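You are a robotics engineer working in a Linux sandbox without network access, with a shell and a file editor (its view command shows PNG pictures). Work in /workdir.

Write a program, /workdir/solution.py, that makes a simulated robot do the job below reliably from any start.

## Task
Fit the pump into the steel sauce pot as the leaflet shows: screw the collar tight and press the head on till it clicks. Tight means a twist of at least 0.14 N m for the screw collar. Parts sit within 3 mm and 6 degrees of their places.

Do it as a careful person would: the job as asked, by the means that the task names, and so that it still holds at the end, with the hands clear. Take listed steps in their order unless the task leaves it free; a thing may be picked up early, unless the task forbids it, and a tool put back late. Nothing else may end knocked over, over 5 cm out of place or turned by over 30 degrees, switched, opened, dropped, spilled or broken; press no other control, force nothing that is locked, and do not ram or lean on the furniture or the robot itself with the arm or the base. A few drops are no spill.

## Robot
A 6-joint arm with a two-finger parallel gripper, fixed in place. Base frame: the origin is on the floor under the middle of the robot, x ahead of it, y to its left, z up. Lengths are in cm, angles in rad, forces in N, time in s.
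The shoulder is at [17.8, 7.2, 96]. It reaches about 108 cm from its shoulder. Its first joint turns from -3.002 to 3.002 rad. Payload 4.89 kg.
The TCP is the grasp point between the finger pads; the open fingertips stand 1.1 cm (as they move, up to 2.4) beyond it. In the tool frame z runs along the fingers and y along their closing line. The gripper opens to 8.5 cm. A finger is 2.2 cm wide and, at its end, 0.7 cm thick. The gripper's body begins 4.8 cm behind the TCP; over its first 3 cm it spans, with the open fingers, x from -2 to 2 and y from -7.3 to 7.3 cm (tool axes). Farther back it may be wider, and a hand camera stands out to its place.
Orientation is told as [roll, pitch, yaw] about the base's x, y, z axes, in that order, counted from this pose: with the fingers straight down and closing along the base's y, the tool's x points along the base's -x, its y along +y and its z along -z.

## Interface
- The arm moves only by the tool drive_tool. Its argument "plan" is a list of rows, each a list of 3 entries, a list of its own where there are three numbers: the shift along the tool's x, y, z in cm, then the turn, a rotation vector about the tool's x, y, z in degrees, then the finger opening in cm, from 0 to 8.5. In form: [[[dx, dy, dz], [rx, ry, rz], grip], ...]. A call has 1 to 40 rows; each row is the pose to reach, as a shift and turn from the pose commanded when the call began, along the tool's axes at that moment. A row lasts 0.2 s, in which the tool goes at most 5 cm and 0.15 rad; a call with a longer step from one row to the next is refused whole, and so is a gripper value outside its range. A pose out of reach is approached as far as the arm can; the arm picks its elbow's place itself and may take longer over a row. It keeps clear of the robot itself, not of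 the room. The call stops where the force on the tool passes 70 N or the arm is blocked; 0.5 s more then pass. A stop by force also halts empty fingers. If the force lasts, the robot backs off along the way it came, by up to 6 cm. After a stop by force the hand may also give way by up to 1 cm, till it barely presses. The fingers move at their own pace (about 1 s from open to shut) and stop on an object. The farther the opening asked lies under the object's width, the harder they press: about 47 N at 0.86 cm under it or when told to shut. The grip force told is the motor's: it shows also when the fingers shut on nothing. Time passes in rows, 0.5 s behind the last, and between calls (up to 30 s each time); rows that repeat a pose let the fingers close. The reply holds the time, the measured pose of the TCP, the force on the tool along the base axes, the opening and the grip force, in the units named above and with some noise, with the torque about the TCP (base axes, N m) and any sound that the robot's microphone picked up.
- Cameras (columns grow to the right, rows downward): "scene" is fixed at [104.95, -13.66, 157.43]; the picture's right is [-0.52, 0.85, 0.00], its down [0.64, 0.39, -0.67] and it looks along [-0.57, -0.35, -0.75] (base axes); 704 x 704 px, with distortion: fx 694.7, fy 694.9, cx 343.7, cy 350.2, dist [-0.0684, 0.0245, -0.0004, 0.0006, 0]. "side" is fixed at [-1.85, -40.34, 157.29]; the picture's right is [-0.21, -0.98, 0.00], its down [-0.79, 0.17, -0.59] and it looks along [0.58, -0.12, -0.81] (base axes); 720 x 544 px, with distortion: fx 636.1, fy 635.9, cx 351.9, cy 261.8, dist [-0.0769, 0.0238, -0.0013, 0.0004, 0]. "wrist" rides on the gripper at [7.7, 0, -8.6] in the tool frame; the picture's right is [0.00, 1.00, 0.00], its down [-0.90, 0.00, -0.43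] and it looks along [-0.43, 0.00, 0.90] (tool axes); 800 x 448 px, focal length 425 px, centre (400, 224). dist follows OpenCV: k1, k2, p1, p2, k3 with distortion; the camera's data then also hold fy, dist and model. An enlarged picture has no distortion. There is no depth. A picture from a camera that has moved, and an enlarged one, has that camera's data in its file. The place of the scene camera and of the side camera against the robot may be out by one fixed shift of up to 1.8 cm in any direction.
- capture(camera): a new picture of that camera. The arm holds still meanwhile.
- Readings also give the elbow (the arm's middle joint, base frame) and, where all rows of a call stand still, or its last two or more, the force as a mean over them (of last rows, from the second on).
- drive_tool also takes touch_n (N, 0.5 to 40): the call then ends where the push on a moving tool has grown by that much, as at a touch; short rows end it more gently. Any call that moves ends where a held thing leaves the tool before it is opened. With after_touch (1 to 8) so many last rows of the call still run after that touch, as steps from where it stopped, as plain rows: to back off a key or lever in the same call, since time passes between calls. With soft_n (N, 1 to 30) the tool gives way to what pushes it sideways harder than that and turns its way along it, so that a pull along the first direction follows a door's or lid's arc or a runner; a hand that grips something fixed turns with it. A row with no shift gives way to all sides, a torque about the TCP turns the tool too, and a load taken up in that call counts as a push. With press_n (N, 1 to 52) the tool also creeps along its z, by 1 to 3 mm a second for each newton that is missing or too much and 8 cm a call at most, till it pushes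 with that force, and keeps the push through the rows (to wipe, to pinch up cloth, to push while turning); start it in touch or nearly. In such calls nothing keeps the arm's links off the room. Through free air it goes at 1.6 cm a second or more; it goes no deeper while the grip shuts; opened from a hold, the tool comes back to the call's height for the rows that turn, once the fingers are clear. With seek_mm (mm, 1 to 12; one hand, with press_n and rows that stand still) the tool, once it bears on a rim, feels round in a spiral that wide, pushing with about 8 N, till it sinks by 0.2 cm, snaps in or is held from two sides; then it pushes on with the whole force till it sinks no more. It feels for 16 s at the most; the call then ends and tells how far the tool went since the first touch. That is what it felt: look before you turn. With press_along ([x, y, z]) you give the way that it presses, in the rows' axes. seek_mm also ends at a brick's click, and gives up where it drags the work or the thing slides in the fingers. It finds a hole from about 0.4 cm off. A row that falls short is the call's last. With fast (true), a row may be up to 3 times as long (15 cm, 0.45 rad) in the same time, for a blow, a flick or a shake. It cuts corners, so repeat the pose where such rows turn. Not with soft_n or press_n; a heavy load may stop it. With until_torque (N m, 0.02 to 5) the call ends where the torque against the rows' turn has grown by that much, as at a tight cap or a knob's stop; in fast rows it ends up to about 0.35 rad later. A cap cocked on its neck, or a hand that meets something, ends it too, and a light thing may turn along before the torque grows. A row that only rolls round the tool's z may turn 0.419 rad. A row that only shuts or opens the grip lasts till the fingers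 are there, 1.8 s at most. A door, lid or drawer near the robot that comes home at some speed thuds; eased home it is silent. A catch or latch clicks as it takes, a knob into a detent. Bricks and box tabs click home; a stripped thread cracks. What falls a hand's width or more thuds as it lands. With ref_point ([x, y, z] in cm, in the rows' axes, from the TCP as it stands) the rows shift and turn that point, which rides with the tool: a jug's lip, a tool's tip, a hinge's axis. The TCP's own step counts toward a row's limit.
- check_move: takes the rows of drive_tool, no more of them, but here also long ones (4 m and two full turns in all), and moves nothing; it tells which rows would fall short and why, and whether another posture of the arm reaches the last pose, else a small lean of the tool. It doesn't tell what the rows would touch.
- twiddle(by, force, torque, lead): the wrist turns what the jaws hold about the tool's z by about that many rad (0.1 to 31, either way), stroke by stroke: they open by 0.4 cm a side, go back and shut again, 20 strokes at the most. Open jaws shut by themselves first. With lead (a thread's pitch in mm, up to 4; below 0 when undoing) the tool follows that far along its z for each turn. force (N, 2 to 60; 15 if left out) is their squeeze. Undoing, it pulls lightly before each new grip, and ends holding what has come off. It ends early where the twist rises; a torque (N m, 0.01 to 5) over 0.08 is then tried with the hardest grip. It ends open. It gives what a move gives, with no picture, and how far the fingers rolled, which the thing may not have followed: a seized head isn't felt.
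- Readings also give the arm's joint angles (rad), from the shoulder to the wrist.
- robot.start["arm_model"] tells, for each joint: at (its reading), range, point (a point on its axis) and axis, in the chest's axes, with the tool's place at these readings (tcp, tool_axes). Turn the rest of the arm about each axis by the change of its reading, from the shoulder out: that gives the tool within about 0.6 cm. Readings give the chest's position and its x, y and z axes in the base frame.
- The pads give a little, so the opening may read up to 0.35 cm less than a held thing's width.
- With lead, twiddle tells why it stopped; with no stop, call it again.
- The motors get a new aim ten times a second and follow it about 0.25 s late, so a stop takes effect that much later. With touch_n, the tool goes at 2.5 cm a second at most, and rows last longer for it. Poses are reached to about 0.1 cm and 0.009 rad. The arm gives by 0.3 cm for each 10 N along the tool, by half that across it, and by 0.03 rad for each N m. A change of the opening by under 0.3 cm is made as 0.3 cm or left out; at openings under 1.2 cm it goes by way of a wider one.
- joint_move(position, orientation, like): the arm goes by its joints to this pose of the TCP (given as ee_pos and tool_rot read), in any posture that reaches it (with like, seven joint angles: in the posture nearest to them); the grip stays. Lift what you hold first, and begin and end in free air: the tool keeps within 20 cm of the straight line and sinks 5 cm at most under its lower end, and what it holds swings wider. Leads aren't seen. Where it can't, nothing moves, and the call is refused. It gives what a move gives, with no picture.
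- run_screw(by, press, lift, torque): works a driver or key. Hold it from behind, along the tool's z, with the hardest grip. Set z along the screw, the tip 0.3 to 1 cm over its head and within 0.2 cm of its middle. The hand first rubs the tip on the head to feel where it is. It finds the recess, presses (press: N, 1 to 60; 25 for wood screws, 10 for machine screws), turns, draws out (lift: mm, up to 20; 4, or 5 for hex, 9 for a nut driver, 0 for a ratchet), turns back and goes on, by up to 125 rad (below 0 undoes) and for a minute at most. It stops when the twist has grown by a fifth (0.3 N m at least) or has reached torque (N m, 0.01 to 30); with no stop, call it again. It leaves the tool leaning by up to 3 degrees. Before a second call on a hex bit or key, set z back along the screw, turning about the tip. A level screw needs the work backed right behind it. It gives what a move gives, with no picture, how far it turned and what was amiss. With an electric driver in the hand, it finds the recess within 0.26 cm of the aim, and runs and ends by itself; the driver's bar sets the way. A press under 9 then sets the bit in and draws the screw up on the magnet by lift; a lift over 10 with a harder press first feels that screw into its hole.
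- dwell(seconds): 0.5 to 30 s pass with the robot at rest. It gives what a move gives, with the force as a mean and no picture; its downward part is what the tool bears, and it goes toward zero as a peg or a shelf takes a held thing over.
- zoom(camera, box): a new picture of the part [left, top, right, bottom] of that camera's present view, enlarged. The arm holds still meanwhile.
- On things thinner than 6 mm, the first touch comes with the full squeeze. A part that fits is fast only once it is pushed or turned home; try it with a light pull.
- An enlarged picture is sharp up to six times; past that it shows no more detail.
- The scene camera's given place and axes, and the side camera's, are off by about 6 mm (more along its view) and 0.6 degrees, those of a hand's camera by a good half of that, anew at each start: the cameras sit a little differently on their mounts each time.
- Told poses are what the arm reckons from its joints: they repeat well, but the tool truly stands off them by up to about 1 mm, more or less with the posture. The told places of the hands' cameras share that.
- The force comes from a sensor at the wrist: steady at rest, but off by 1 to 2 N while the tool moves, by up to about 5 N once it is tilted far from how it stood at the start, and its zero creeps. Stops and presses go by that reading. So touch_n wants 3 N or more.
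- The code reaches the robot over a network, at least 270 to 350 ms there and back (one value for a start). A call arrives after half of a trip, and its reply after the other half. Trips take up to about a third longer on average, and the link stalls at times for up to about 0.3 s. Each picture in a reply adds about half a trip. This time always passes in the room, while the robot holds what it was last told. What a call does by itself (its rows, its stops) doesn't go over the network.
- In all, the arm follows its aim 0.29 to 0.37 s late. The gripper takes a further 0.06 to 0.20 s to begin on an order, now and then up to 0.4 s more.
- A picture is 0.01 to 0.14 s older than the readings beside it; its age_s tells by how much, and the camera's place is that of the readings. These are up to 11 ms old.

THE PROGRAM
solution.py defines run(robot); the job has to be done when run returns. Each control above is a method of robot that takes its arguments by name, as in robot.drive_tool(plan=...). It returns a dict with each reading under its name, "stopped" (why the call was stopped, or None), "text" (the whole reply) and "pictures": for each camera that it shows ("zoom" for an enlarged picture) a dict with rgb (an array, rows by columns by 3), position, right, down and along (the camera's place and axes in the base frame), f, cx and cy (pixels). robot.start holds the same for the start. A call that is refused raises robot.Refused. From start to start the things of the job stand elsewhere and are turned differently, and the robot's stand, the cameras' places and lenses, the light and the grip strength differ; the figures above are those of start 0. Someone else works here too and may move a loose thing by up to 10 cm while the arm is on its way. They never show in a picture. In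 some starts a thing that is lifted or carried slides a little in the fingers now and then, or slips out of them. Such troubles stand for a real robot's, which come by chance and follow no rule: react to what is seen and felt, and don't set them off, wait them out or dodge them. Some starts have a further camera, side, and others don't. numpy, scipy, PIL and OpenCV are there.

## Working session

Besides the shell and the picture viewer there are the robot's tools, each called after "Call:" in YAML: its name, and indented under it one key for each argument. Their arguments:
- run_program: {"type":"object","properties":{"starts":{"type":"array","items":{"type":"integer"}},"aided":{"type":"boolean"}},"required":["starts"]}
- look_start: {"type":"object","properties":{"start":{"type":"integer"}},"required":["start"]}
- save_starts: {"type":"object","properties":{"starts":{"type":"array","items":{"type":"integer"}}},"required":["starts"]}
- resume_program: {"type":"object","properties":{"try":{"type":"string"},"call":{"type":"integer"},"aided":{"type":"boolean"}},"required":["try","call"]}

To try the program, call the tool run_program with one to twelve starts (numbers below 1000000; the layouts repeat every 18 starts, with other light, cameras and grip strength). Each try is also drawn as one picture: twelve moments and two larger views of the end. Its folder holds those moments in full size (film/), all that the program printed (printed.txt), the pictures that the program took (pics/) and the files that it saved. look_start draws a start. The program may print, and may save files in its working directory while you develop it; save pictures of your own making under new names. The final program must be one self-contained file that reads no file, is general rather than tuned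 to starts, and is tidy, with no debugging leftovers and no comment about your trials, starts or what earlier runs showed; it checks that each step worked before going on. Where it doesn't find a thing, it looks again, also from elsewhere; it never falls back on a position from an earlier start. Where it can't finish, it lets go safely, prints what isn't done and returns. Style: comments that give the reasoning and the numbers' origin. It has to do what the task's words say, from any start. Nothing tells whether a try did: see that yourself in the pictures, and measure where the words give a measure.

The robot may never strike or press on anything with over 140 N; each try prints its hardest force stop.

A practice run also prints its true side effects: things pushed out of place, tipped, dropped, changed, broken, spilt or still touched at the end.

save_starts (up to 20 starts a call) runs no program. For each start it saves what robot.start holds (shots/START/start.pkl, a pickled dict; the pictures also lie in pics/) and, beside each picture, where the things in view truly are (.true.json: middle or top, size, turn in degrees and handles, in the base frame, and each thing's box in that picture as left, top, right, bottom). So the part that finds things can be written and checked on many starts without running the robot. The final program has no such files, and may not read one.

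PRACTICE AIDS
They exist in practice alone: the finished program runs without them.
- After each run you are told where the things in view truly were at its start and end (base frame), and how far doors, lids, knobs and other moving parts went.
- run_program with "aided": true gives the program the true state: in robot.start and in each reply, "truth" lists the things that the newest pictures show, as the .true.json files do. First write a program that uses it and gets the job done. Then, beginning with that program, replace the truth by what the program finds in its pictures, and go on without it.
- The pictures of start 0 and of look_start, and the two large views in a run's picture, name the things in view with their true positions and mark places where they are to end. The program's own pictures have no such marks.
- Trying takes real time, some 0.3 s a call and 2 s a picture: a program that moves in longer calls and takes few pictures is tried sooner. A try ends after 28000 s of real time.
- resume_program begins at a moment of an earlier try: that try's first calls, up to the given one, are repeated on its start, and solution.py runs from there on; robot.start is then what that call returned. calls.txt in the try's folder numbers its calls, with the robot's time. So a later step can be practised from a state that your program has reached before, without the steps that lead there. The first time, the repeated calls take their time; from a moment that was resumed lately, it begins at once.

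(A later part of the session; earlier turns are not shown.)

```bash
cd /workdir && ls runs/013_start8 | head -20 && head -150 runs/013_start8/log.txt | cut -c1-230
```

```text
calls.txt
film
film.png
log.txt
pics
printed.txt
solution.py
state.pkl
v001.pkl
v002.pkl
v003.pkl
v004.pkl
v005.pkl
v006.pkl
v007.pkl
v008.pkl
v009.pkl
v010.pkl
v011.pkl
v012.pkl
[0s c0] > begin
[20s c11]  > calibrate
[42s c19]   fit pot v[6, 7, 8, 9] q0.81 w1372 <[51.4  43.07 73.99] tilt0.0 yaw0> moved [-0.58 -0.25  0.99] TRUE err [-0.   -0.03 -0.01] tilt 0 lens [ 0.24 -0.07  0.08][ 0.02 -0.13  0.55]
[42s c19]   = True cpu1
[42s c19]  > take_stock .
[42s c19]   find stand [1, 2, 3, 4, 5] [(1.07, 1, [41.9, 75.6, 74.5])]
[42s c19]   fit stand v[1, 2, 3, 4, 5] q0.53 w31 <[41.86 75.92 73.99] tilt0.0 yaw-90> moved [0.01 0.31 0.  ]  
[42s c19]   fit stand v[1, 2, 3, 4, 5] q0.52 w23 <[41.86 75.94 73.99] tilt0.0 yaw90> moved [0.01 0.32 0.  ]  
[42s c19]   find collar [1, 2, 3, 4, 5] [(1.25, 3, [32.4, 49.6, 75.7]), (0.77, 3, [51.2, 26.0, 76.4]), (0.39, 3, [31.6, 65.9, 76.4])]
[42s c19]   find head [1, 2, 3, 4, 5] [(1.13, 4, [51.0, 25.8, 75.9]), (0.48, 4, [29.8, 63.9, 75.9]), (0.37, 4, [67.7, 58.3, 75.9])]
[42s c19]   find barrel [1, 2, 3, 4, 5] [(1.15, 1, [30.0, 64.4, 75.4]), (0.79, 1, [69.0, 45.9, 75.4]), (0.63, 1, [62.7, 73.1, 75.4])]
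[42s c19]   find plunger [1, 2, 3, 4, 5] [(1.14, 1, [41.3, 61.6, 76.6]), (0.5, 1, [62.2, 74.4, 74.8]), (0.46, 1, [28.1, 62.2, 74.8])]
[42s c19]   find spring [1, 2, 3, 4, 5] [(0.82, 1, [50.5, 63.8, 75.8]), (0.59, 2, [69.3, 43.0, 74.8]), (0.56, 2, [41.3, 61.3, 75.8])]
[42s c19]   = None cpu13
[42s c19]  = None cpu15
[42s c19] > fit barrel
[42s c19]  > fetch barrel
[42s c19]   > locate barrel
[42s c19]    > examine barrel <[25.67 59.57 74.8 ] tilt84.4 yaw48>
[60s c21]     find barrel [10] [(0.73, 1, [29.9, 64.6, 75.4])]
[66s c23]     find barrel [10, 11] [(1.0, 1, [30.0, 64.6, 75.4])]
[66s c23]     fit barrel v[10, 11] q0.82 w201 <[25.6  59.77 74.81] tilt84.3 yaw-19> moved [-0.1  -0.03  0.02] TRUE err [0.01 0.02 0.07] tilt 84 
[66s c23]     fit barrel v[10, 11] q0.82 w195 <[25.6  59.76 74.8 ] tilt84.4 yaw-20> moved [-0. -0.  0.] TRUE err [0.01 0.02 0.04] tilt 84 
[66s c23]     > check_neighbours barrel .
[66s c23]      fit collar v[10, 11] q0.60 w78 <[32.05 49.78 73.91] tilt3.4 yaw-3> moved [-0.29  0.07 -0.09] TRUE err [-0.1  -0.01 -0.12] tilt 0 
[66s c23]      fit collar v[10, 11] q0.57 w60 <[32.11 49.75 73.99] tilt0.0 yaw-1> moved [0.01 0.06 0.  ] TRUE err [-0.09  0.05 -0.03] tilt 0 
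[66s c23]     = True cpu1
[66s c23]   > direct_pick barrel <[25.6  59.76 74.8 ] tilt84.4 yaw-20>
[66s c23]   > shifting_pick barrel
[66s c23]    > direct_pick barrel <[69.21 32.73 74.8 ] tilt84.4 yaw130>
[66s c23]    > direct_pick barrel <[71.58 30.36 74.8 ] tilt84.4 yaw100>
[66s c23]    > direct_pick barrel <[65.98 33.6  74.8 ] tilt84.4 yaw160>
[66s c23]     = (<[65.98 33.6  74.8 ] tilt84.4 yaw90>,<[ 0.89  0.   12.59] tilt135.0 yaw0>,2.55) cpu0
[66s c23]    = (<[25.6  59.76 74.8 ] tilt84.4 yaw-132>,<[ 2.02 -0.54 10.55] tilt90.0 yaw-15>,2.55) cpu0
[66s c23]   > take barrel <[25.6  59.76 74.8 ] tilt84.4 yaw-132> <[ 2.02 -0.54 10.55] tilt90.0 yaw-15> 2.55
[74s c25]    fit barrel v[12] q0.96 w97 <[25.64 59.79 74.8 ] tilt84.4 yaw-132> moved [0.04 0.03 0.  ] TRUE err [0.05 0.05 0.04] tilt 84 
[80s c28]    drive 10 {'touch_n': 4.0} [32.19, 67.83, 77.86] F [0.3, 0.0, 1.0] Mz -0.03 w 3.84 q7 0.276  
[82s c29]    !! Setback("the fingers didn't close on the barrel")
[82s c29] > back_off
[86s c31] > fit barrel
[86s c31]  > fetch barrel
[86s c31]   > locate barrel
[86s c31]    > examine barrel <[25.64 59.79 74.8 ] tilt84.4 yaw-132>
[88s c33]     find barrel [13] [(0.82, 1, [29.9, 64.3, 75.4])]
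[100s c36]     find barrel [13, 14] [(0.97, 1, [29.9, 64.3, 75.4])]
[100s c36]     fit barrel v[13, 14] q0.87 w230 <[25.48 59.78 74.87] tilt84.4 yaw101> moved [0.12 0.14 0.07] TRUE err [-0.03 -0.02  0.11] tilt 84 
[100s c36]     fit barrel v[13, 14] q0.81 w191 <[25.49 59.78 74.8 ] tilt84.4 yaw101> moved [-0.    0.01  0.  ] TRUE err [-0.03 -0.01  0.04] tilt 84 
[100s c36]     > check_neighbours barrel .
[100s c36]      fit plunger v[13, 14] q0.77 w81 <[41.22 61.56 73.95] tilt1.6 yaw-2> moved [-0.12 -0.   -0.04] TRUE err [ 0.04 -0.11 -0.06] tilt 0 
[100s c36]      fit plunger v[13, 14] q0.73 w70 <[41.11 61.61 73.99] tilt0.0 yaw-3> moved [-0.05  0.02  0.  ] TRUE err [ 0.01 -0.09 -0.02] tilt 0 
[100s c36]     = True cpu1
[100s c36]   > direct_pick barrel <[25.49 59.78 74.8 ] tilt84.4 yaw101>
[100s c36]   > shifting_pick barrel
[100s c36]    > direct_pick barrel <[69.21 32.73 74.8 ] tilt84.4 yaw-10>
[100s c36]    > direct_pick barrel <[68.21 23.73 74.8 ] tilt84.4 yaw-10>
[100s c36]    > direct_pick barrel <[70.58 21.36 74.8 ] tilt84.4 yaw-40>
[100s c36]    > direct_pick barrel <[65.98 33.6  74.8 ] tilt84.4 yaw160>
[100s c36]     = (<[65.98 33.6  74.8 ] tilt84.4 yaw90>,<[ 0.89  0.   12.59] tilt135.0 yaw0>,2.55) cpu0
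[100s c36]    = (<[25.49 59.78 74.8 ] tilt84.4 yaw-134>,<[ 1.69 -0.45  8.02] tilt110.0 yaw-15>,2.55) cpu0
[100s c36]   > take barrel <[25.49 59.78 74.8 ] tilt84.4 yaw-134> <[ 1.69 -0.45  8.02] tilt110.0 yaw-15> 2.55
[110s c38]    fit barrel v[15] q0.92 w111 <[25.53 59.79 74.8 ] tilt84.4 yaw-134> moved [0.04 0.01 0.  ] TRUE err [ 0.01 -0.01  0.04] tilt 84 
[116s c41]    drive 10 {'touch_n': 4.0} [30.65, 65.8, 77.27] F [0.7, 0.2, 0.3] Mz -0.04 w 3.89 q7 0.365  
[120s c43]   > direct_pick barrel <[71.58 23.89 74.8 ] tilt84.4 yaw40>
[120s c43]   > direct_pick barrel <[65.98 33.6  74.8 ] tilt84.4 yaw160>
[120s c43]    = (<[65.98 33.6  74.8 ] tilt84.4 yaw90>,<[ 0.89  0.   12.59] tilt135.0 yaw0>,2.55) cpu0
[120s c43]   > lay_down <[65.98 33.6  74.8 ] tilt84.4 yaw160>
[136s c46]    drive 13 {'touch_n': 4.0} [65.98, 25.8, 77.46] F [-0.5, -0.2, 0.6] Mz -0.01 w 2.48 q7 1.677  stopped in row 11: the force on the tool changed by as much as was asked; the commanded po
[139s c48]   > locate barrel
[139s c48]    > examine barrel <[65.96 33.64 74.87] tilt84.4 yaw160>
[142s c50]     find barrel [16] [(0.69, 1, [66.6, 27.2, 75.4])]
[146s c52]     find barrel [16, 17] [(0.92, 1, [66.5, 27.1, 75.4])]
[146s c52]     fit barrel v[16, 17] q0.84 w214 <[66.28 33.62 74.82] tilt84.3 yaw-112> moved [-0.02  0.07  0.03] TRUE err [0.02 0.05 0.07] tilt 84 
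[146s c52]     fit barrel v[16, 17] q0.83 w210 <[66.28 33.62 74.8 ] tilt84.4 yaw-112> moved [-0. -0.  0.] TRUE err [0.01 0.05 0.04] tilt 84 
[146s c52]     > check_neighbours barrel .
[146s c52]     = True cpu1
[146s c52]   > direct_pick barrel <[66.28 33.62 74.8 ] tilt84.4 yaw-112>
[146s c52]   > shifting_pick barrel
[146s c52]    > direct_pick barrel <[69.21 32.73 74.8 ] tilt84.4 yaw60>
[146s c52]    > direct_pick barrel <[78.21 31.73 74.8 ] tilt84.4 yaw60>
[146s c52]    > direct_pick barrel <[80.58 29.36 74.8 ] tilt84.4 yaw30>
[146s c52]    > direct_pick barrel <[78.21 31.73 74.8 ] tilt84.4 yaw60>
[146s c52]    > direct_pick barrel <[80.58 29.36 74.8 ] tilt84.4 yaw30>
[146s c52]    > direct_pick barrel <[65.98 33.6  74.8 ] tilt84.4 yaw90>
[146s c52]    > direct_pick barrel <[71.58 30.36 74.8 ] tilt84.4 yaw-40>
[146s c52]    > direct_pick barrel <[71.58 23.89 74.8 ] tilt84.4 yaw-100>
[146s c52]    > direct_pick barrel <[72.45 27.13 74.8 ] tilt84.4 yaw-70>
[146s c52]    > direct_pick barrel <[81.45 26.13 74.8 ] tilt84.4 yaw-0>
[146s c52]     = (<[81.45 26.13 74.8 ] tilt84.4 yaw-0>,<[ 1.39  0.37 12.42] tilt126.0 yaw15>,2.55) cpu0
[146s c52]    = (<[66.28 33.62 74.8 ] tilt84.4 yaw91>,<[1.75 0.   8.02] tilt110.0 yaw180>,2.55) cpu1
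[146s c52]   > take barrel <[66.28 33.62 74.8 ] tilt84.4 yaw91> <[1.75 0.   8.02] tilt110.0 yaw180> 2.55
[157s c54]    fit barrel v[18] q0.81 w101 <[66.27 33.61 74.8 ] tilt84.4 yaw92> moved [ 0.01 -0.01  0.  ] TRUE err [0.02 0.04 0.04] tilt 84 
[163s c57]    drive 10 {'touch_n': 4.0} [66.57, 25.85, 77.34] F [-0.3, -0.4, 0.6] Mz -0.04 w 3.93 q7 -1.494  
[168s c59]   > direct_pick barrel <[80.58 29.36 74.8 ] tilt84.4 yaw30>
[168s c59]   > direct_pick barrel <[81.45 26.13 74.8 ] tilt84.4 yaw-0>
[168s c59]    = (<[81.45 26.13 74.8 ] tilt84.4 yaw-0>,<[ 1.39  0.37 12.42] tilt126.0 yaw15>,2.55) cpu0
[168s c59]   > lay_down <[81.45 26.13 74.8 ] tilt84.4 yaw-0>
[176s c61]    drive 14 {'touch_n': 4.0} [73.73, 26.14, 77.34] F [0.1, -0.2, 1.5] Mz 0.01 w 2.48 q7 0.194  stopped in row 12: the force on the tool changed by as much as was asked; the commanded po
[180s c63]   > locate barrel
[180s c63]    > examine barrel <[81.51 26.14 74.78] tilt84.4 yaw0>
[182s c65]     find barrel [19] [(0.79, 1, [75.0, 26.4, 75.4])]
[189s c67]     find barrel [19, 20] [(1.0, 1, [75.1, 26.5, 75.4])]
[189s c67]     fit barrel v[19, 20] q0.82 w200 <[81.5  26.44 74.68] tilt83.5 yaw-145> moved [-0.01 -0.02 -0.02] TRUE err [ 0.04 -0.04  0.01] tilt 84 
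[189s c67]     fit barrel v[19, 20] q0.80 w186 <[81.52 26.43 74.8 ] tilt84.4 yaw-141> moved [0. 0. 0.] TRUE err [ 0.04 -0.03  0.04] tilt 84 
[189s c67]     > check_neighbours barrel .
[189s c67]     = True cpu1
[189s c67]   > direct_pick barrel <[81.52 26.43 74.8 ] tilt84.4 yaw-141>
[189s c67]    = (<[81.52 26.43 74.8 ] tilt84.4 yaw-0>,<[ 1.39  0.37 12.42] tilt126.0 yaw15>,2.55) cpu0
[189s c67]   > take barrel <[81.52 26.43 74.8 ] tilt84.4 yaw-0> <[ 1.39  0.37 12.42] tilt126.0 yaw15> 2.55
[204s c70]    fit barrel v[21] q0.87 w125 <[81.51 26.41 74.8 ] tilt84.4 yaw-0> moved [-0.   -0.01  0.  ] TRUE err [ 0.04 -0.05  0.04] tilt 84 
[210s c73]    drive 10 {'touch_n': 4.0} [69.21, 26.94, 77.41] F [1.1, 0.1, 1.4] Mz -0.05 w 3.89 q7 -2.978  
[214s c75]   = None cpu6
[214s c75]  > insert barrel
[214s c75]   > sight barrel 4.89
[219s c77]    fit pot v[22] q0.89 w413 <[51.31 43.12 73.99] tilt0.0 yaw0> moved [-0.09  0.05  0.  ] TRUE err [-0.09  0.02 -0.01] tilt 0 
[219s c77]    > measure_hold
[219s c78]     fit barrel v[23] q0.98 w101 <[60.58 48.01 86.86] tilt44.0 yaw-56> moved [-0.12  0.08 -0.15] TRUE err [-0.1   0.12 -0.11] tilt 44 
[219s c78]    = [51.31 43.12 86.59] cpu0
[233s c81]   drive 36 {'touch_n': 4.0} [52.0, 41.63, 89.42] F [-1.9, -0.7, 0.4] Mz -0.2 w 2.44 q7 -1.99  stopped in row 33: the force on the tool changed by as much as was asked; the commanded po
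[236s c83]  > confirm barrel
[236s c83]   > inspect barrel (0,1.50,3)
[240s c85]    fit pot v[24] q0.86 w341 <[51.38 43.07 73.99] tilt0.0 yaw0> moved [ 0.07 -0.05  0.  ] TRUE err [-0.02 -0.03 -0.01] tilt 0 
[244s c87]    fit pot v[25] q0.87 w354 <[51.41 43.04 73.99] tilt0.0 yaw0> moved [ 0.03 -0.03  0.  ] TRUE err [ 0.01 -0.06 -0.01] tilt 0 
[244s c87]    fit barrel v[24, 25] q0.80 w106 <[51.31 43.05 77.04] tilt0.5 yaw-80> moved [-0.06 -0.03  0.04] TRUE err [-0.05  0.02  0.04] tilt 0 
[244s c87]    fit barrel v[24, 25] q0.24 w-97 <[54.66 42.95 78.6 ] tilt19.1 yaw-81> moved [ 1.12 -0.04 -0.25] TRUE err [ 1.43 -0.01  1.29] tilt 0 
[244s c87]    fit barrel v[24, 25] q0.15 w-140 <[51.95 42.93 79.83] tilt4.0 yaw-80> moved [ 0.08 -0.07 -0.17] TRUE err [ 0.16 -0.03  2.82] tilt 0 
[244s c87]    = <[51.31 43.05 77.04] tilt0.5 yaw-80> cpu1
[244s c87]  = None cpu7
[244s c87] > fit spring
[244s c87]  > fetch spring
[244s c87]   > locate spring
[244s c87]    > examine spring <[50.46 63.82 73.99] tilt0.0 yaw0>
[250s c89]     find spring [26] [(0.52, 2, [50.3, 64.0, 75.8]), (0.37, 2, [40.4, 62.2, 74.8])]
[258s c91]     find spring [26, 27] [(0.7, 2, [50.2, 63.9, 75.8]), (0.42, 2, [37.8, 64.1, 74.8]), (0.37, 2, [40.4, 62.2, 74.8])]
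[258s c91]     fit spring v[26, 27] q0.55 w12 <[50.59 63.98 73.71] tilt5.3 yaw-3> moved [ 0.19  0.09 -0.29] TRUE err [ 0.12  0.07 -0.29] tilt 0 
[258s c91]     fit spring v[26, 27] q0.37 w-33 <[49.8  63.75 74.65] tilt97.7 yaw-160> moved [ 0.31  0.04 -0.36] TRUE err [ 1.22  0.31 -1.39] tilt 0 
[258s c91]     fit spring v[26, 27] q0.40 w-23 <[50.31 63.81 73.99] tilt0.0 yaw-3> moved [-0.11 -0.17  0.  ] TRUE err [ 0.01 -0.09 -0.01] tilt 0 
[258s c91]     > check_neighbours spring .
[258s c91]      fit plunger v[26, 27] q0.81 w88 <[41.09 61.89 73.96] tilt1.7 yaw-3> moved [ 0.03  0.22 -0.04] TRUE err [ 0.05  0.11 -0.06] tilt 0 
[258s c91]      fit plunger v[26, 27] q0.70 w58 <[41.19 61.77 73.99] tilt0.0 yaw-4> moved [ 0.05 -0.06  0.  ] TRUE err [ 0.09  0.07 -0.02] tilt 0 
[258s c91]     = True cpu1
[258s c91]   > direct_pick spring <[50.59 63.98 73.71] tilt5.3 yaw-3>
[258s c91]    = (<[50.59 63.98 73.71] tilt5.3 yaw3>,<[0.   0.   4.34] tilt180.0 yaw180>,1.56) cpu0
[258s c91]   > take spring <[50.59 63.98 73.71] tilt5.3 yaw3> <[0.   0.   4.34] tilt180.0 yaw180> 1.56
[263s c93]    fit spring v[28] q0.64 w15 <[50.59 63.91 73.71] tilt5.3 yaw3> moved [-0.   -0.08  0.  ] TRUE err [ 0.12 -0.   -0.29] tilt 0 
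[269s c96]    drive 10 {'touch_n': 4.0} [50.22, 63.86, 77.99] F [0.0, 0.2, 1.2] Mz -0.02 w 2.88 q7 0.757  
[273s c98]  > insert spring
[273s c98]   > sight spring 0.17
[276s c100]    fit pot v[29] q0.86 w374 <[51.47 43.02 73.99] tilt0.0 yaw0> moved [ 0.06 -0.02  0.  ] TRUE err [ 0.07 -0.08 -0.01] tilt 0 
[276s c100]    > measure_hold
[276s c101]     fit spring v[30] q0.93 w21 <[54.94 35.54 90.26] tilt1.1 yaw10> moved [ 0.02 -0.01  0.14] TRUE err [ 0.11  0.04 -0.14] tilt 5 
```

```bash
cd /workdir && sed -n 150,290p runs/013_start8/log.txt | cut -c1-200
```

```text
[276s c101]     fit spring v[30] q0.93 w21 <[54.94 35.54 90.26] tilt1.1 yaw10> moved [ 0.02 -0.01  0.14] TRUE err [ 0.11  0.04 -0.14] tilt 5 
[276s c101]    fit barrel v[29] q0.84 w67 <[51.39 43.01 77.04] tilt0.5 yaw-80> moved [ 0.02 -0.03  0.  ] TRUE err [ 0.03 -0.03  0.04] tilt 0 
[276s c101]    = [51.47 42.93 88.24] cpu1
[286s c105]   drive 14 {'touch_n': 4.0} [51.47, 42.93, 90.86] F [0.4, 0.4, 0.3] Mz -0.01 w 1.6 q7 0.358  
[290s c107]  > confirm spring
[292s c109] > fit plunger
[292s c109]  > fetch plunger
[292s c109]   > locate plunger
[292s c109]    > examine plunger <[41.09 61.89 73.96] tilt1.7 yaw-3>
[296s c111]     find plunger [32] [(0.73, 2, [41.1, 61.8, 76.6])]
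[303s c113]     find plunger [32, 33] [(0.85, 2, [41.1, 61.8, 76.6])]
[303s c113]     fit plunger v[32, 33] q0.72 w84 <[41.11 61.77 74.02] tilt0.8 yaw-1> moved [ 0.05 -0.06  0.02] TRUE err [0.04 0.04 0.01] tilt 0 
[303s c113]     fit plunger v[32, 33] q0.27 w-107 <[41.4  61.02 74.7 ] tilt87.2 yaw77> moved [-0.03  0.19  0.  ] TRUE err [-0.48  2.51 -2.44] tilt 0 
[303s c113]     fit plunger v[32, 33] q0.67 w65 <[41.15 61.74 73.99] tilt0.0 yaw-2> moved [ 0.02 -0.01  0.  ] TRUE err [ 0.05  0.04 -0.02] tilt 0 
[303s c113]     > check_neighbours plunger .
[303s c113]     = True cpu1
[303s c113]   > direct_pick plunger <[41.15 61.74 73.99] tilt0.0 yaw-2>
[303s c113]    = (<[41.15 61.74 73.99] tilt0.0 yaw-43>,<[-0.   -0.51  6.63] tilt168.0 yaw-90>,1.00) cpu0
[303s c113]   > take plunger <[41.15 61.74 73.99] tilt0.0 yaw-43> <[-0.   -0.51  6.63] tilt168.0 yaw-90> 1.00
[312s c115]    fit plunger v[34] q0.71 w43 <[41.2  61.78 73.99] tilt0.0 yaw-43> moved [0.04 0.04 0.  ] TRUE err [ 0.1   0.08 -0.02] tilt 0 
[318s c118]    drive 10 {'touch_n': 4.0} [40.84, 61.36, 80.58] F [-0.2, -0.3, 0.9] Mz -0.01 w 2.29 q7 0.04  
[322s c120]  > insert plunger
[322s c120]   > sight plunger 5.06
[327s c122]    fit pot v[35] q0.88 w396 <[51.45 43.   73.99] tilt0.0 yaw0> moved [-0.02 -0.02  0.  ] TRUE err [ 0.05 -0.1  -0.01] tilt 0 
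[327s c122]    > measure_hold
[327s c123]     fit plunger v[36] q0.98 w61 <[52.49 34.95 87.77] tilt11.7 yaw-93> moved [ 0.04 -0.01 -0.24] TRUE err [ 0.16  0.02 -0.31] tilt 12 
[327s c123]    fit barrel v[35] q0.82 w63 <[51.29 43.03 77.04] tilt0.5 yaw-80> moved [-0.08  0.04  0.  ] TRUE err [ 0.02 -0.01  0.04] tilt 0 
[327s c123]    = [51.36 42.95 88.24] cpu0
[338s c127]   drive 20 {'touch_n': 4.0} [50.84, 42.82, 92.78] F [1.5, 0.8, -0.1] Mz -0.02 w 1.01 q7 0.208  stopped in row 16: the force on the tool changed by as much as was asked; the commanded po
[341s c129]  > confirm plunger
[341s c129]   > inspect plunger (0,1.50,3)
[344s c131]    fit pot v[37] q0.84 w305 <[51.39 43.12 73.99] tilt0.0 yaw0> moved [-0.06  0.12  0.  ] TRUE err [-0.01  0.02 -0.01] tilt 0 
[350s c133]    fit pot v[38] q0.83 w316 <[51.32 43.09 73.99] tilt0.0 yaw0> moved [-0.07 -0.03  0.  ] TRUE err [-0.08 -0.01 -0.01] tilt 0 
[350s c133]    fit plunger v[37, 38] q0.82 w58 <[51.29 43.04 85.79] tilt0.6 yaw-70> moved [-0.   -0.07 -0.  ] TRUE err [-0.08  0.02 -0.02] tilt 0 
[350s c133]    fit plunger v[37, 38] q0.51 w4 <[51.18 43.1  87.02] tilt2.5 yaw-70> moved [-0.04 -0.05 -0.27] TRUE err [-0.1   0.03  1.21] tilt 0 
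[350s c133]    fit plunger v[37, 38] q0.53 w12 <[51.29 42.93 88.01] tilt1.7 yaw-70> moved [ 0.01 -0.1  -0.79] TRUE err [-0.06  0.01  2.2 ] tilt 0 
[350s c133]    = <[51.29 43.04 85.79] tilt0.6 yaw-70> cpu1
[350s c133]  = None cpu3
[350s c133] > fit collar
[350s c133]  > fetch collar
[350s c133]   > locate collar
[350s c133]    > examine collar <[32.11 49.75 73.99] tilt0.0 yaw-1>
[355s c135]     find collar [39] [(0.68, 3, [32.2, 49.6, 75.7])]
[360s c137]     find collar [39, 40] [(0.99, 3, [32.2, 49.6, 75.7])]
[360s c137]     fit collar v[39, 40] q0.63 w114 <[32.19 49.68 73.86] tilt1.2 yaw13> moved [ 0.    0.09 -0.14] TRUE err [ 0.02 -0.03 -0.17] tilt 0 
[360s c137]     fit collar v[39, 40] q0.44 w-65 <[32.21 49.58 77.  ] tilt175.9 yaw-72> moved [-0.03  0.11 -0.34] TRUE err [-0.   -0.   -0.37] tilt 0 
[360s c137]     fit collar v[39, 40] q0.31 w-127 <[34.26 49.07 75.85] tilt85.2 yaw167> moved [ 0.25  0.15 -0.45] TRUE err [ 0.44 -0.24  0.29] tilt 0 
[360s c137]     fit collar v[39, 40] q0.51 w9 <[32.3  49.69 73.99] tilt0.0 yaw12> moved [0.08 0.01 0.  ] TRUE err [ 0.1  -0.01 -0.03] tilt 0 
[360s c137]     > check_neighbours collar .
[360s c137]     = True cpu1
[360s c137]   > direct_pick collar <[32.19 49.68 73.86] tilt1.2 yaw13>
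[360s c137]    = (<[32.19 49.68 73.86] tilt1.2 yaw174>,<[-0.48 -0.13  3.31] tilt180.0 yaw15>,4.90) cpu0
[360s c137]   > take collar <[32.19 49.68 73.86] tilt1.2 yaw174> <[-0.48 -0.13  3.31] tilt180.0 yaw15> 4.90
[366s c139]    fit collar v[41] q0.65 w66 <[32.19 49.68 73.86] tilt1.2 yaw174> moved [0.   0.01 0.  ] TRUE err [ 0.02 -0.02 -0.17] tilt 0 
[372s c142]    drive 10 {'touch_n': 4.0} [32.78, 49.76, 77.19] F [0.0, -0.2, 0.6] Mz -0.03 w 6.19 q7 0.66  
[376s c144]  > insert collar
[376s c144]   > sight collar 2.97
[380s c146]    fit pot v[42] q0.85 w355 <[51.45 43.03 73.99] tilt0.0 yaw0> moved [ 0.13 -0.06  0.  ] TRUE err [ 0.05 -0.07 -0.01] tilt 0 
[380s c146]    > measure_hold
[380s c147]     fit collar v[43] q0.95 w125 <[53.62 35.26 93.43] tilt1.2 yaw170> moved [0.07 0.01 0.05] TRUE err [ 0.08 -0.03 -0.1 ] tilt 1 
[380s c147]    fit plunger v[42] q0.96 w39 <[51.39 42.96 85.79] tilt0.3 yaw-70> moved [-0.05 -0.02  0.  ] TRUE err [-0.01 -0.06 -0.02] tilt 0 
[380s c147]    = [51.39 42.92 92.37] cpu0
[391s c151]   drive 16 {'touch_n': 4.0} [51.82, 42.96, 92.02] F [0.0, -0.3, 0.2] Mz -0.02 w 4.83 q7 0.442  
[395s c152]   drive 17 {'touch_n': 4.0} [51.92, 43.06, 89.1] F [0.0, -0.1, 0.5] Mz -0.03 w 4.83 q7 0.447  stopped in row 15: the force on the tool changed by as much as was asked; the commanded po
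[398s c154]  > confirm collar
[398s c154]   > inspect collar (0,1.50,3)
[403s c156]    fit pot v[44] q0.77 w228 <[51.3  43.   73.99] tilt0.0 yaw0> moved [-0.15 -0.03  0.  ] TRUE err [-0.1   0.   -0.01] tilt 0 
[408s c158]    fit pot v[45] q0.79 w244 <[51.36 43.03 73.99] tilt0.0 yaw0> moved [0.06 0.03 0.  ] TRUE err [-0.04  0.03 -0.01] tilt 0 
[408s c158]    fit collar v[44, 45] q0.63 w93 <[51.32 43.05 85.83] tilt1.9 yaw170> moved [-0.01 -0.02  0.54] TRUE err [-0.05  0.01 -0.1 ] tilt 0 
[408s c158]    fit collar v[44, 45] q0.63 w92 <[51.32 43.05 85.83] tilt1.9 yaw170> moved [-0.01 -0.02 -0.96] TRUE err [-0.05  0.01 -0.1 ] tilt 0 
[408s c158]    fit collar v[44, 45] q0.31 w-141 <[51.41 42.95 88.84] tilt3.3 yaw170> moved [-0.03 -0.02  0.55] TRUE err [-0.07  0.01  2.91] tilt 0 
[408s c158]    = <[51.32 43.05 85.83] tilt1.9 yaw170> cpu1
[408s c158]  = None cpu4
[408s c158] > tighten
[408s c158]  > inspect collar (0.30)
[411s c160]   fit pot v[46] q0.79 w238 <[51.33 43.02 73.99] tilt0.0 yaw0> moved [-0.03 -0.01  0.  ] TRUE err [-0.07  0.02 -0.01] tilt 0 
[417s c162]   fit pot v[47] q0.75 w221 <[51.35 43.02 73.99] tilt0.0 yaw0> moved [0.02 0.   0.  ] TRUE err [-0.05  0.02 -0.01] tilt 0 
[417s c162]   fit collar v[46, 47] q0.63 w91 <[51.37 43.   85.83] tilt1.1 yaw170> moved [0.   0.01 0.23] TRUE err [-0.05  0.03 -0.1 ] tilt 0 
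[417s c162]   = <[51.37 43.   85.83] tilt1.1 yaw170> cpu1
[433s c166]  drive 13 {'touch_n': 4.0} [51.33, 43.01, 89.27] F [0.3, -0.4, 0.6] Mz -0.02 w 6.72 q7 -2.805  
[446s c168]  drive 39 {'press_n': 10.0, 'until_torque': 0.1} [51.33, 43.0, 89.03] F [-1.6, -1.1, 9.4] Mz 0.01 w 4.87 q7 2.845  
[464s c172]  drive 39 {'press_n': 10.0, 'until_torque': 0.1} [51.38, 43.02, 88.37] F [-0.8, -0.9, 9.6] Mz 0.02 w 4.83 q7 2.847  
[475s c176]  drive 39 {'press_n': 10.0, 'until_torque': 0.1} [51.33, 43.04, 87.87] F [0.9, -0.2, 0.4] Mz -0.16 w 4.77 q7 -1.813  stopped in row 9: the torque grew by the amount asked; the commanded po
[480s c177]  drive 22 {'press_n': 10.0, 'until_torque': 0.42} [51.34, 43.05, 87.86] F [0.8, 0.2, 0.3] Mz -0.25 w 4.77 q7 -1.51  stopped in row 15: the torque grew by the amount asked; the commanded po
[481s c178]  drive 22 {'press_n': 10.0, 'until_torque': 0.51} [51.34, 43.05, 87.86] F [0.3, -0.1, 0.5] Mz -0.24 w 4.77 q7 -1.494  stopped in row 3: the torque grew by the amount asked; the commanded p
[483s c179]  drive 22 {'press_n': 10.0, 'until_torque': 0.5} [51.33, 43.05, 87.83] F [0.3, -0.1, 1.1] Mz -0.25 w 4.77 q7 -1.482  stopped in row 3: the torque grew by the amount asked; the commanded po
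[484s c180]  drive 22 {'press_n': 10.0, 'until_torque': 0.51} [51.34, 43.05, 87.83] F [0.5, 0.0, 1.1] Mz -0.24 w 4.77 q7 -1.466  stopped in row 3: the torque grew by the amount asked; the commanded po
[486s c181]  drive 22 {'press_n': 10.0, 'until_torque': 0.5} [51.34, 43.05, 87.83] F [0.6, 0.3, 0.6] Mz -0.27 w 4.77 q7 -1.452  stopped in row 4: the torque grew by the amount asked; the commanded pos
[487s c182]  drive 22 {'press_n': 10.0, 'until_torque': 0.53} [51.35, 43.06, 87.83] F [0.2, -0.1, 1.0] Mz -0.27 w 4.72 q7 -1.428  stopped in row 4: the torque grew by the amount asked; the commanded p
[489s c183]  drive 22 {'press_n': 10.0, 'until_torque': 0.53} [51.35, 43.06, 87.83] F [0.5, -0.2, 0.8] Mz -0.26 w 4.72 q7 -1.405  stopped in row 4: the torque grew by the amount asked; the commanded p
[490s c184]  drive 22 {'press_n': 10.0, 'until_torque': 0.52} [51.35, 43.06, 87.83] F [0.8, 0.1, 0.5] Mz -0.29 w 4.72 q7 -1.389  stopped in row 4: the torque grew by the amount asked; the commanded po
[492s c185]  drive 22 {'press_n': 10.0, 'until_torque': 0.55} [51.35, 43.07, 87.83] F [0.8, 0.3, 0.5] Mz -0.27 w 4.72 q7 -1.372  stopped in row 4: the torque grew by the amount asked; the commanded po
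[493s c186]  drive 22 {'press_n': 10.0, 'until_torque': 0.53} [51.36, 43.07, 87.83] F [0.5, -0.3, 1.3] Mz -0.26 w 4.72 q7 -1.353  stopped in row 4: the torque grew by the amount asked; the commanded p
[495s c187]  drive 22 {'press_n': 10.0, 'until_torque': 0.52} [51.37, 43.07, 87.83] F [-0.1, 0.2, 1.3] Mz -0.27 w 4.72 q7 -1.328  stopped in row 4: the torque grew by the amount asked; the commanded p
[496s c188]  drive 22 {'press_n': 10.0, 'until_torque': 0.53} [51.36, 43.07, 87.83] F [0.3, 0.6, 0.6] Mz -0.27 w 4.72 q7 -1.307  stopped in row 4: the torque grew by the amount asked; the commanded po
[498s c189]  drive 22 {'press_n': 10.0, 'until_torque': 0.53} [51.36, 43.06, 87.83] F [0.4, 0.0, 0.4] Mz -0.27 w 4.72 q7 -1.293  stopped in row 4: the torque grew by the amount asked; the commanded po
[499s c190]  drive 22 {'press_n': 10.0, 'until_torque': 0.53} [51.37, 43.07, 87.83] F [0.5, 0.4, 0.5] Mz -0.27 w 4.72 q7 -1.274  stopped in row 4: the torque grew by the amount asked; the commanded po
[500s c191]  drive 22 {'press_n': 10.0, 'until_torque': 0.53} [51.37, 43.07, 87.83] F [0.9, 0.1, 0.6] Mz -0.26 w 4.72 q7 -1.258  stopped in row 3: the torque grew by the amount asked; the commanded po
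[502s c192]  drive 22 {'press_n': 10.0, 'until_torque': 0.52} [51.38, 43.08, 87.83] F [0.5, 0.5, 0.6] Mz -0.29 w 4.72 q7 -1.241  stopped in row 4: the torque grew by the amount asked; the commanded po
[503s c193]  drive 22 {'press_n': 10.0, 'until_torque': 0.55} [51.38, 43.07, 87.83] F [0.9, -0.2, 0.4] Mz -0.28 w 4.72 q7 -1.22  stopped in row 4: the torque grew by the amount asked; the commanded po
[505s c194]  drive 22 {'press_n': 10.0, 'until_torque': 0.54} [51.39, 43.08, 87.86] F [0.2, -0.2, 1.5] Mz -0.27 w 4.72 q7 -1.197  stopped in row 4: the torque grew by the amount asked; the commanded p
[506s c195]  drive 22 {'press_n': 10.0, 'until_torque': 0.53} [51.39, 43.09, 87.86] F [0.9, 0.2, 0.4] Mz -0.11 w 4.72 q7 -1.173  stopped in row 4: the torque grew by the amount asked; the commanded po
[508s c196]  drive 22 {'press_n': 10.0, 'until_torque': 0.37} [51.39, 43.08, 87.86] F [0.1, -0.2, 1.0] Mz -0.26 w 4.72 q7 -1.161  stopped in row 3: the torque grew by the amount asked; the commanded p
[509s c197]  drive 22 {'press_n': 10.0, 'until_torque': 0.52} [51.39, 43.09, 87.86] F [-0.6, -0.2, 1.6] Mz -0.28 w 4.72 q7 -1.141  stopped in row 4: the torque grew by the amount asked; the commanded 
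[511s c198]  drive 22 {'press_n': 10.0, 'until_torque': 0.54} [51.38, 43.09, 87.86] F [0.5, 0.2, 0.4] Mz -0.26 w 4.72 q7 -1.108  stopped in row 4: the torque grew by the amount asked; the commanded po
[512s c199]  drive 22 {'press_n': 10.0, 'until_torque': 0.52} [51.38, 43.1, 87.86] F [0.4, 0.2, 0.6] Mz -0.28 w 4.72 q7 -1.086  stopped in row 4: the torque grew by the amount asked; the commanded pos
[514s c200]  drive 22 {'press_n': 10.0, 'until_torque': 0.54} [51.38, 43.1, 87.86] F [0.5, -0.2, 0.4] Mz -0.26 w 4.72 q7 -1.068  stopped in row 4: the torque grew by the amount asked; the commanded po
[515s c201]  drive 22 {'press_n': 10.0, 'until_torque': 0.52} [51.39, 43.12, 87.86] F [0.1, 0.8, 0.6] Mz -0.28 w 4.72 q7 -1.044  stopped in row 4: the torque grew by the amount asked; the commanded po
[517s c202]  drive 22 {'press_n': 10.0, 'until_torque': 0.54} [51.39, 43.12, 87.85] F [0.0, 0.1, 0.8] Mz -0.28 w 4.72 q7 -1.016  stopped in row 4: the torque grew by the amount asked; the commanded po
[518s c203]  drive 22 {'press_n': 10.0, 'until_torque': 0.54} [51.4, 43.12, 87.85] F [1.2, 0.2, 0.7] Mz -0.28 w 4.72 q7 -0.997  stopped in row 4: the torque grew by the amount asked; the commanded pos
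[520s c204]  drive 22 {'press_n': 10.0, 'until_torque': 0.54} [51.4, 43.13, 87.85] F [0.2, 0.2, 1.1] Mz -0.27 w 4.72 q7 -0.977  stopped in row 4: the torque grew by the amount asked; the commanded pos
[521s c205]  drive 22 {'press_n': 10.0, 'until_torque': 0.53} [51.42, 43.14, 87.86] F [0.2, -0.2, 0.8] Mz -0.27 w 4.72 q7 -0.956  stopped in row 4: the torque grew by the amount asked; the commanded p
[523s c206]  drive 22 {'press_n': 10.0, 'until_torque': 0.53} [51.42, 43.13, 87.86] F [-0.2, -0.1, 0.3] Mz -0.27 w 4.72 q7 -0.937  stopped in row 4: the torque grew by the amount asked; the commanded 
[524s c207]  drive 22 {'press_n': 10.0, 'until_torque': 0.53} [51.42, 43.13, 87.86] F [0.8, -0.3, 0.2] Mz -0.29 w 4.72 q7 -0.922  stopped in row 4: the torque grew by the amount asked; the commanded p
[526s c208]  drive 22 {'press_n': 10.0, 'until_torque': 0.55} [51.42, 43.13, 87.86] F [0.5, 0.4, 0.5] Mz -0.27 w 4.72 q7 -0.892  stopped in row 4: the torque grew by the amount asked; the commanded po
[527s c209]  drive 22 {'press_n': 10.0, 'until_torque': 0.53} [51.43, 43.13, 87.86] F [0.6, 0.1, 0.8] Mz -0.27 w 4.72 q7 -0.874  stopped in row 4: the torque grew by the amount asked; the commanded po
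[529s c210]  drive 22 {'press_n': 10.0, 'until_torque': 0.53} [51.43, 43.14, 87.86] F [0.4, 0.0, 0.8] Mz -0.26 w 4.72 q7 -0.855  stopped in row 4: the torque grew by the amount asked; the commanded po
[530s c211]  drive 22 {'press_n': 10.0, 'until_torque': 0.52} [51.43, 43.14, 87.86] F [0.1, 0.3, 0.7] Mz -0.26 w 4.72 q7 -0.831  stopped in row 4: the torque grew by the amount asked; the commanded po
[532s c212]  drive 22 {'press_n': 10.0, 'until_torque': 0.52} [51.43, 43.15, 87.86] F [0.3, 0.4, 0.6] Mz -0.26 w 4.72 q7 -0.812  stopped in row 4: the torque grew by the amount asked; the commanded po
[533s c213]  drive 22 {'press_n': 10.0, 'until_torque': 0.52} [51.44, 43.16, 87.86] F [0.8, 0.5, 0.3] Mz -0.29 w 4.72 q7 -0.794  stopped in row 4: the torque grew by the amount asked; the commanded po
[535s c214]  drive 22 {'press_n': 10.0, 'until_torque': 0.55} [51.44, 43.16, 87.86] F [0.3, 0.2, 1.3] Mz -0.29 w 4.72 q7 -0.77  stopped in row 4: the torque grew by the amount asked; the commanded pos
[536s c215]  drive 22 {'press_n': 10.0, 'until_torque': 0.55} [51.44, 43.17, 87.86] F [0.2, -0.1, 0.8] Mz -0.28 w 4.72 q7 -0.749  stopped in row 4: the torque grew by the amount asked; the commanded p
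[538s c216]  drive 22 {'press_n': 10.0, 'until_torque': 0.54} [51.44, 43.17, 87.86] F [0.3, 0.0, 0.4] Mz -0.21 w 4.72 q7 -0.73  stopped in row 4: the torque grew by the amount asked; the commanded pos
[539s c217]  drive 22 {'press_n': 10.0, 'until_torque': 0.47} [51.44, 43.18, 87.86] F [0.5, -0.1, 0.2] Mz -0.27 w 4.72 q7 -0.714  stopped in row 4: the torque grew by the amount asked; the commanded p
[541s c218]  drive 22 {'press_n': 10.0, 'until_torque': 0.53} [51.44, 43.18, 87.86] F [0.4, 0.4, 0.3] Mz -0.29 w 4.72 q7 -0.696  stopped in row 4: the torque grew by the amount asked; the commanded po
[542s c219]  drive 22 {'press_n': 10.0, 'until_torque': 0.55} [51.44, 43.18, 87.86] F [0.5, 0.8, 0.3] Mz -0.28 w 4.72 q7 -0.681  stopped in row 4: the torque grew by the amount asked; the commanded po
[544s c220]  drive 22 {'press_n': 10.0, 'until_torque': 0.54} [51.44, 43.19, 87.86] F [0.6, 0.0, 0.3] Mz -0.26 w 4.72 q7 -0.661  stopped in row 4: the torque grew by the amount asked; the commanded po
[545s c221]  drive 22 {'press_n': 10.0, 'until_torque': 0.52} [51.44, 43.19, 87.86] F [0.5, 0.0, 0.5] Mz -0.26 w 4.72 q7 -0.635  stopped in row 4: the torque grew by the amount asked; the commanded po
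[547s c222]  drive 22 {'press_n': 10.0, 'until_torque': 0.52} [51.44, 43.19, 87.86] F [0.4, 0.5, 0.3] Mz -0.29 w 4.72 q7 -0.616  stopped in row 4: the torque grew by the amount asked; the commanded po
[548s c223]  drive 22 {'press_n': 10.0, 'until_torque': 0.55} [51.43, 43.21, 87.81] F [0.1, 0.4, 1.1] Mz -0.28 w 4.72 q7 -0.595  stopped in row 4: the torque grew by the amount asked; the commanded po
[550s c224]  drive 22 {'press_n': 10.0, 'until_torque': 0.54} [51.44, 43.22, 87.81] F [0.8, 0.2, 1.0] Mz -0.25 w 4.72 q7 -0.572  stopped in row 4: the torque grew by the amount asked; the commanded po
[551s c225]  drive 22 {'press_n': 10.0, 'until_torque': 0.51} [51.45, 43.22, 87.81] F [0.9, 0.1, 0.5] Mz -0.28 w 4.72 q7 -0.546  stopped in row 4: the torque grew by the amount asked; the commanded po
[553s c226]  drive 22 {'press_n': 10.0, 'until_torque': 0.54} [51.45, 43.21, 87.81] F [0.6, -0.7, 0.5] Mz -0.26 w 4.72 q7 -0.525  stopped in row 4: the torque grew by the amount asked; the commanded p
[554s c227]  drive 22 {'press_n': 10.0, 'until_torque': 0.52} [51.45, 43.2, 87.81] F [0.7, -0.9, 0.7] Mz -0.27 w 4.72 q7 -0.503  stopped in row 4: the torque grew by the amount asked; the commanded po
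[556s c228]  drive 22 {'press_n': 10.0, 'until_torque': 0.53} [51.46, 43.21, 87.81] F [1.0, 0.4, 0.3] Mz -0.24 w 4.72 q7 -0.48  stopped in row 4: the torque grew by the amount asked; the commanded pos
[557s c229]  drive 22 {'press_n': 10.0, 'until_torque': 0.5} [51.46, 43.22, 87.81] F [0.3, 0.2, 1.0] Mz -0.28 w 4.72 q7 -0.457  stopped in row 4: the torque grew by the amount asked; the commanded pos
[559s c230]  drive 22 {'press_n': 10.0, 'until_torque': 0.54} [51.46, 43.23, 87.81] F [0.6, 0.5, 0.2] Mz -0.27 w 4.72 q7 -0.433  stopped in row 4: the torque grew by the amount asked; the commanded po
[560s c231]  drive 22 {'press_n': 10.0, 'until_torque': 0.53} [51.46, 43.23, 87.81] F [0.3, 0.1, 0.7] Mz -0.23 w 4.72 q7 -0.415  stopped in row 4: the torque grew by the amount asked; the commanded po
[562s c232]  drive 22 {'press_n': 10.0, 'until_torque': 0.49} [51.46, 43.24, 87.81] F [-0.2, 0.2, 0.6] Mz -0.27 w 4.72 q7 -0.391  stopped in row 4: the torque grew by the amount asked; the commanded p
[563s c233]  drive 22 {'press_n': 10.0, 'until_torque': 0.53} [51.46, 43.23, 87.81] F [0.7, -0.5, 1.1] Mz -0.27 w 4.72 q7 -0.368  stopped in row 4: the torque grew by the amount asked; the commanded p
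[565s c234]  drive 22 {'press_n': 10.0, 'until_torque': 0.53} [51.46, 43.23, 87.8] F [0.3, 0.2, 0.1] Mz -0.24 w 4.72 q7 -0.353  stopped in row 4: the torque grew by the amount asked; the commanded pos
```

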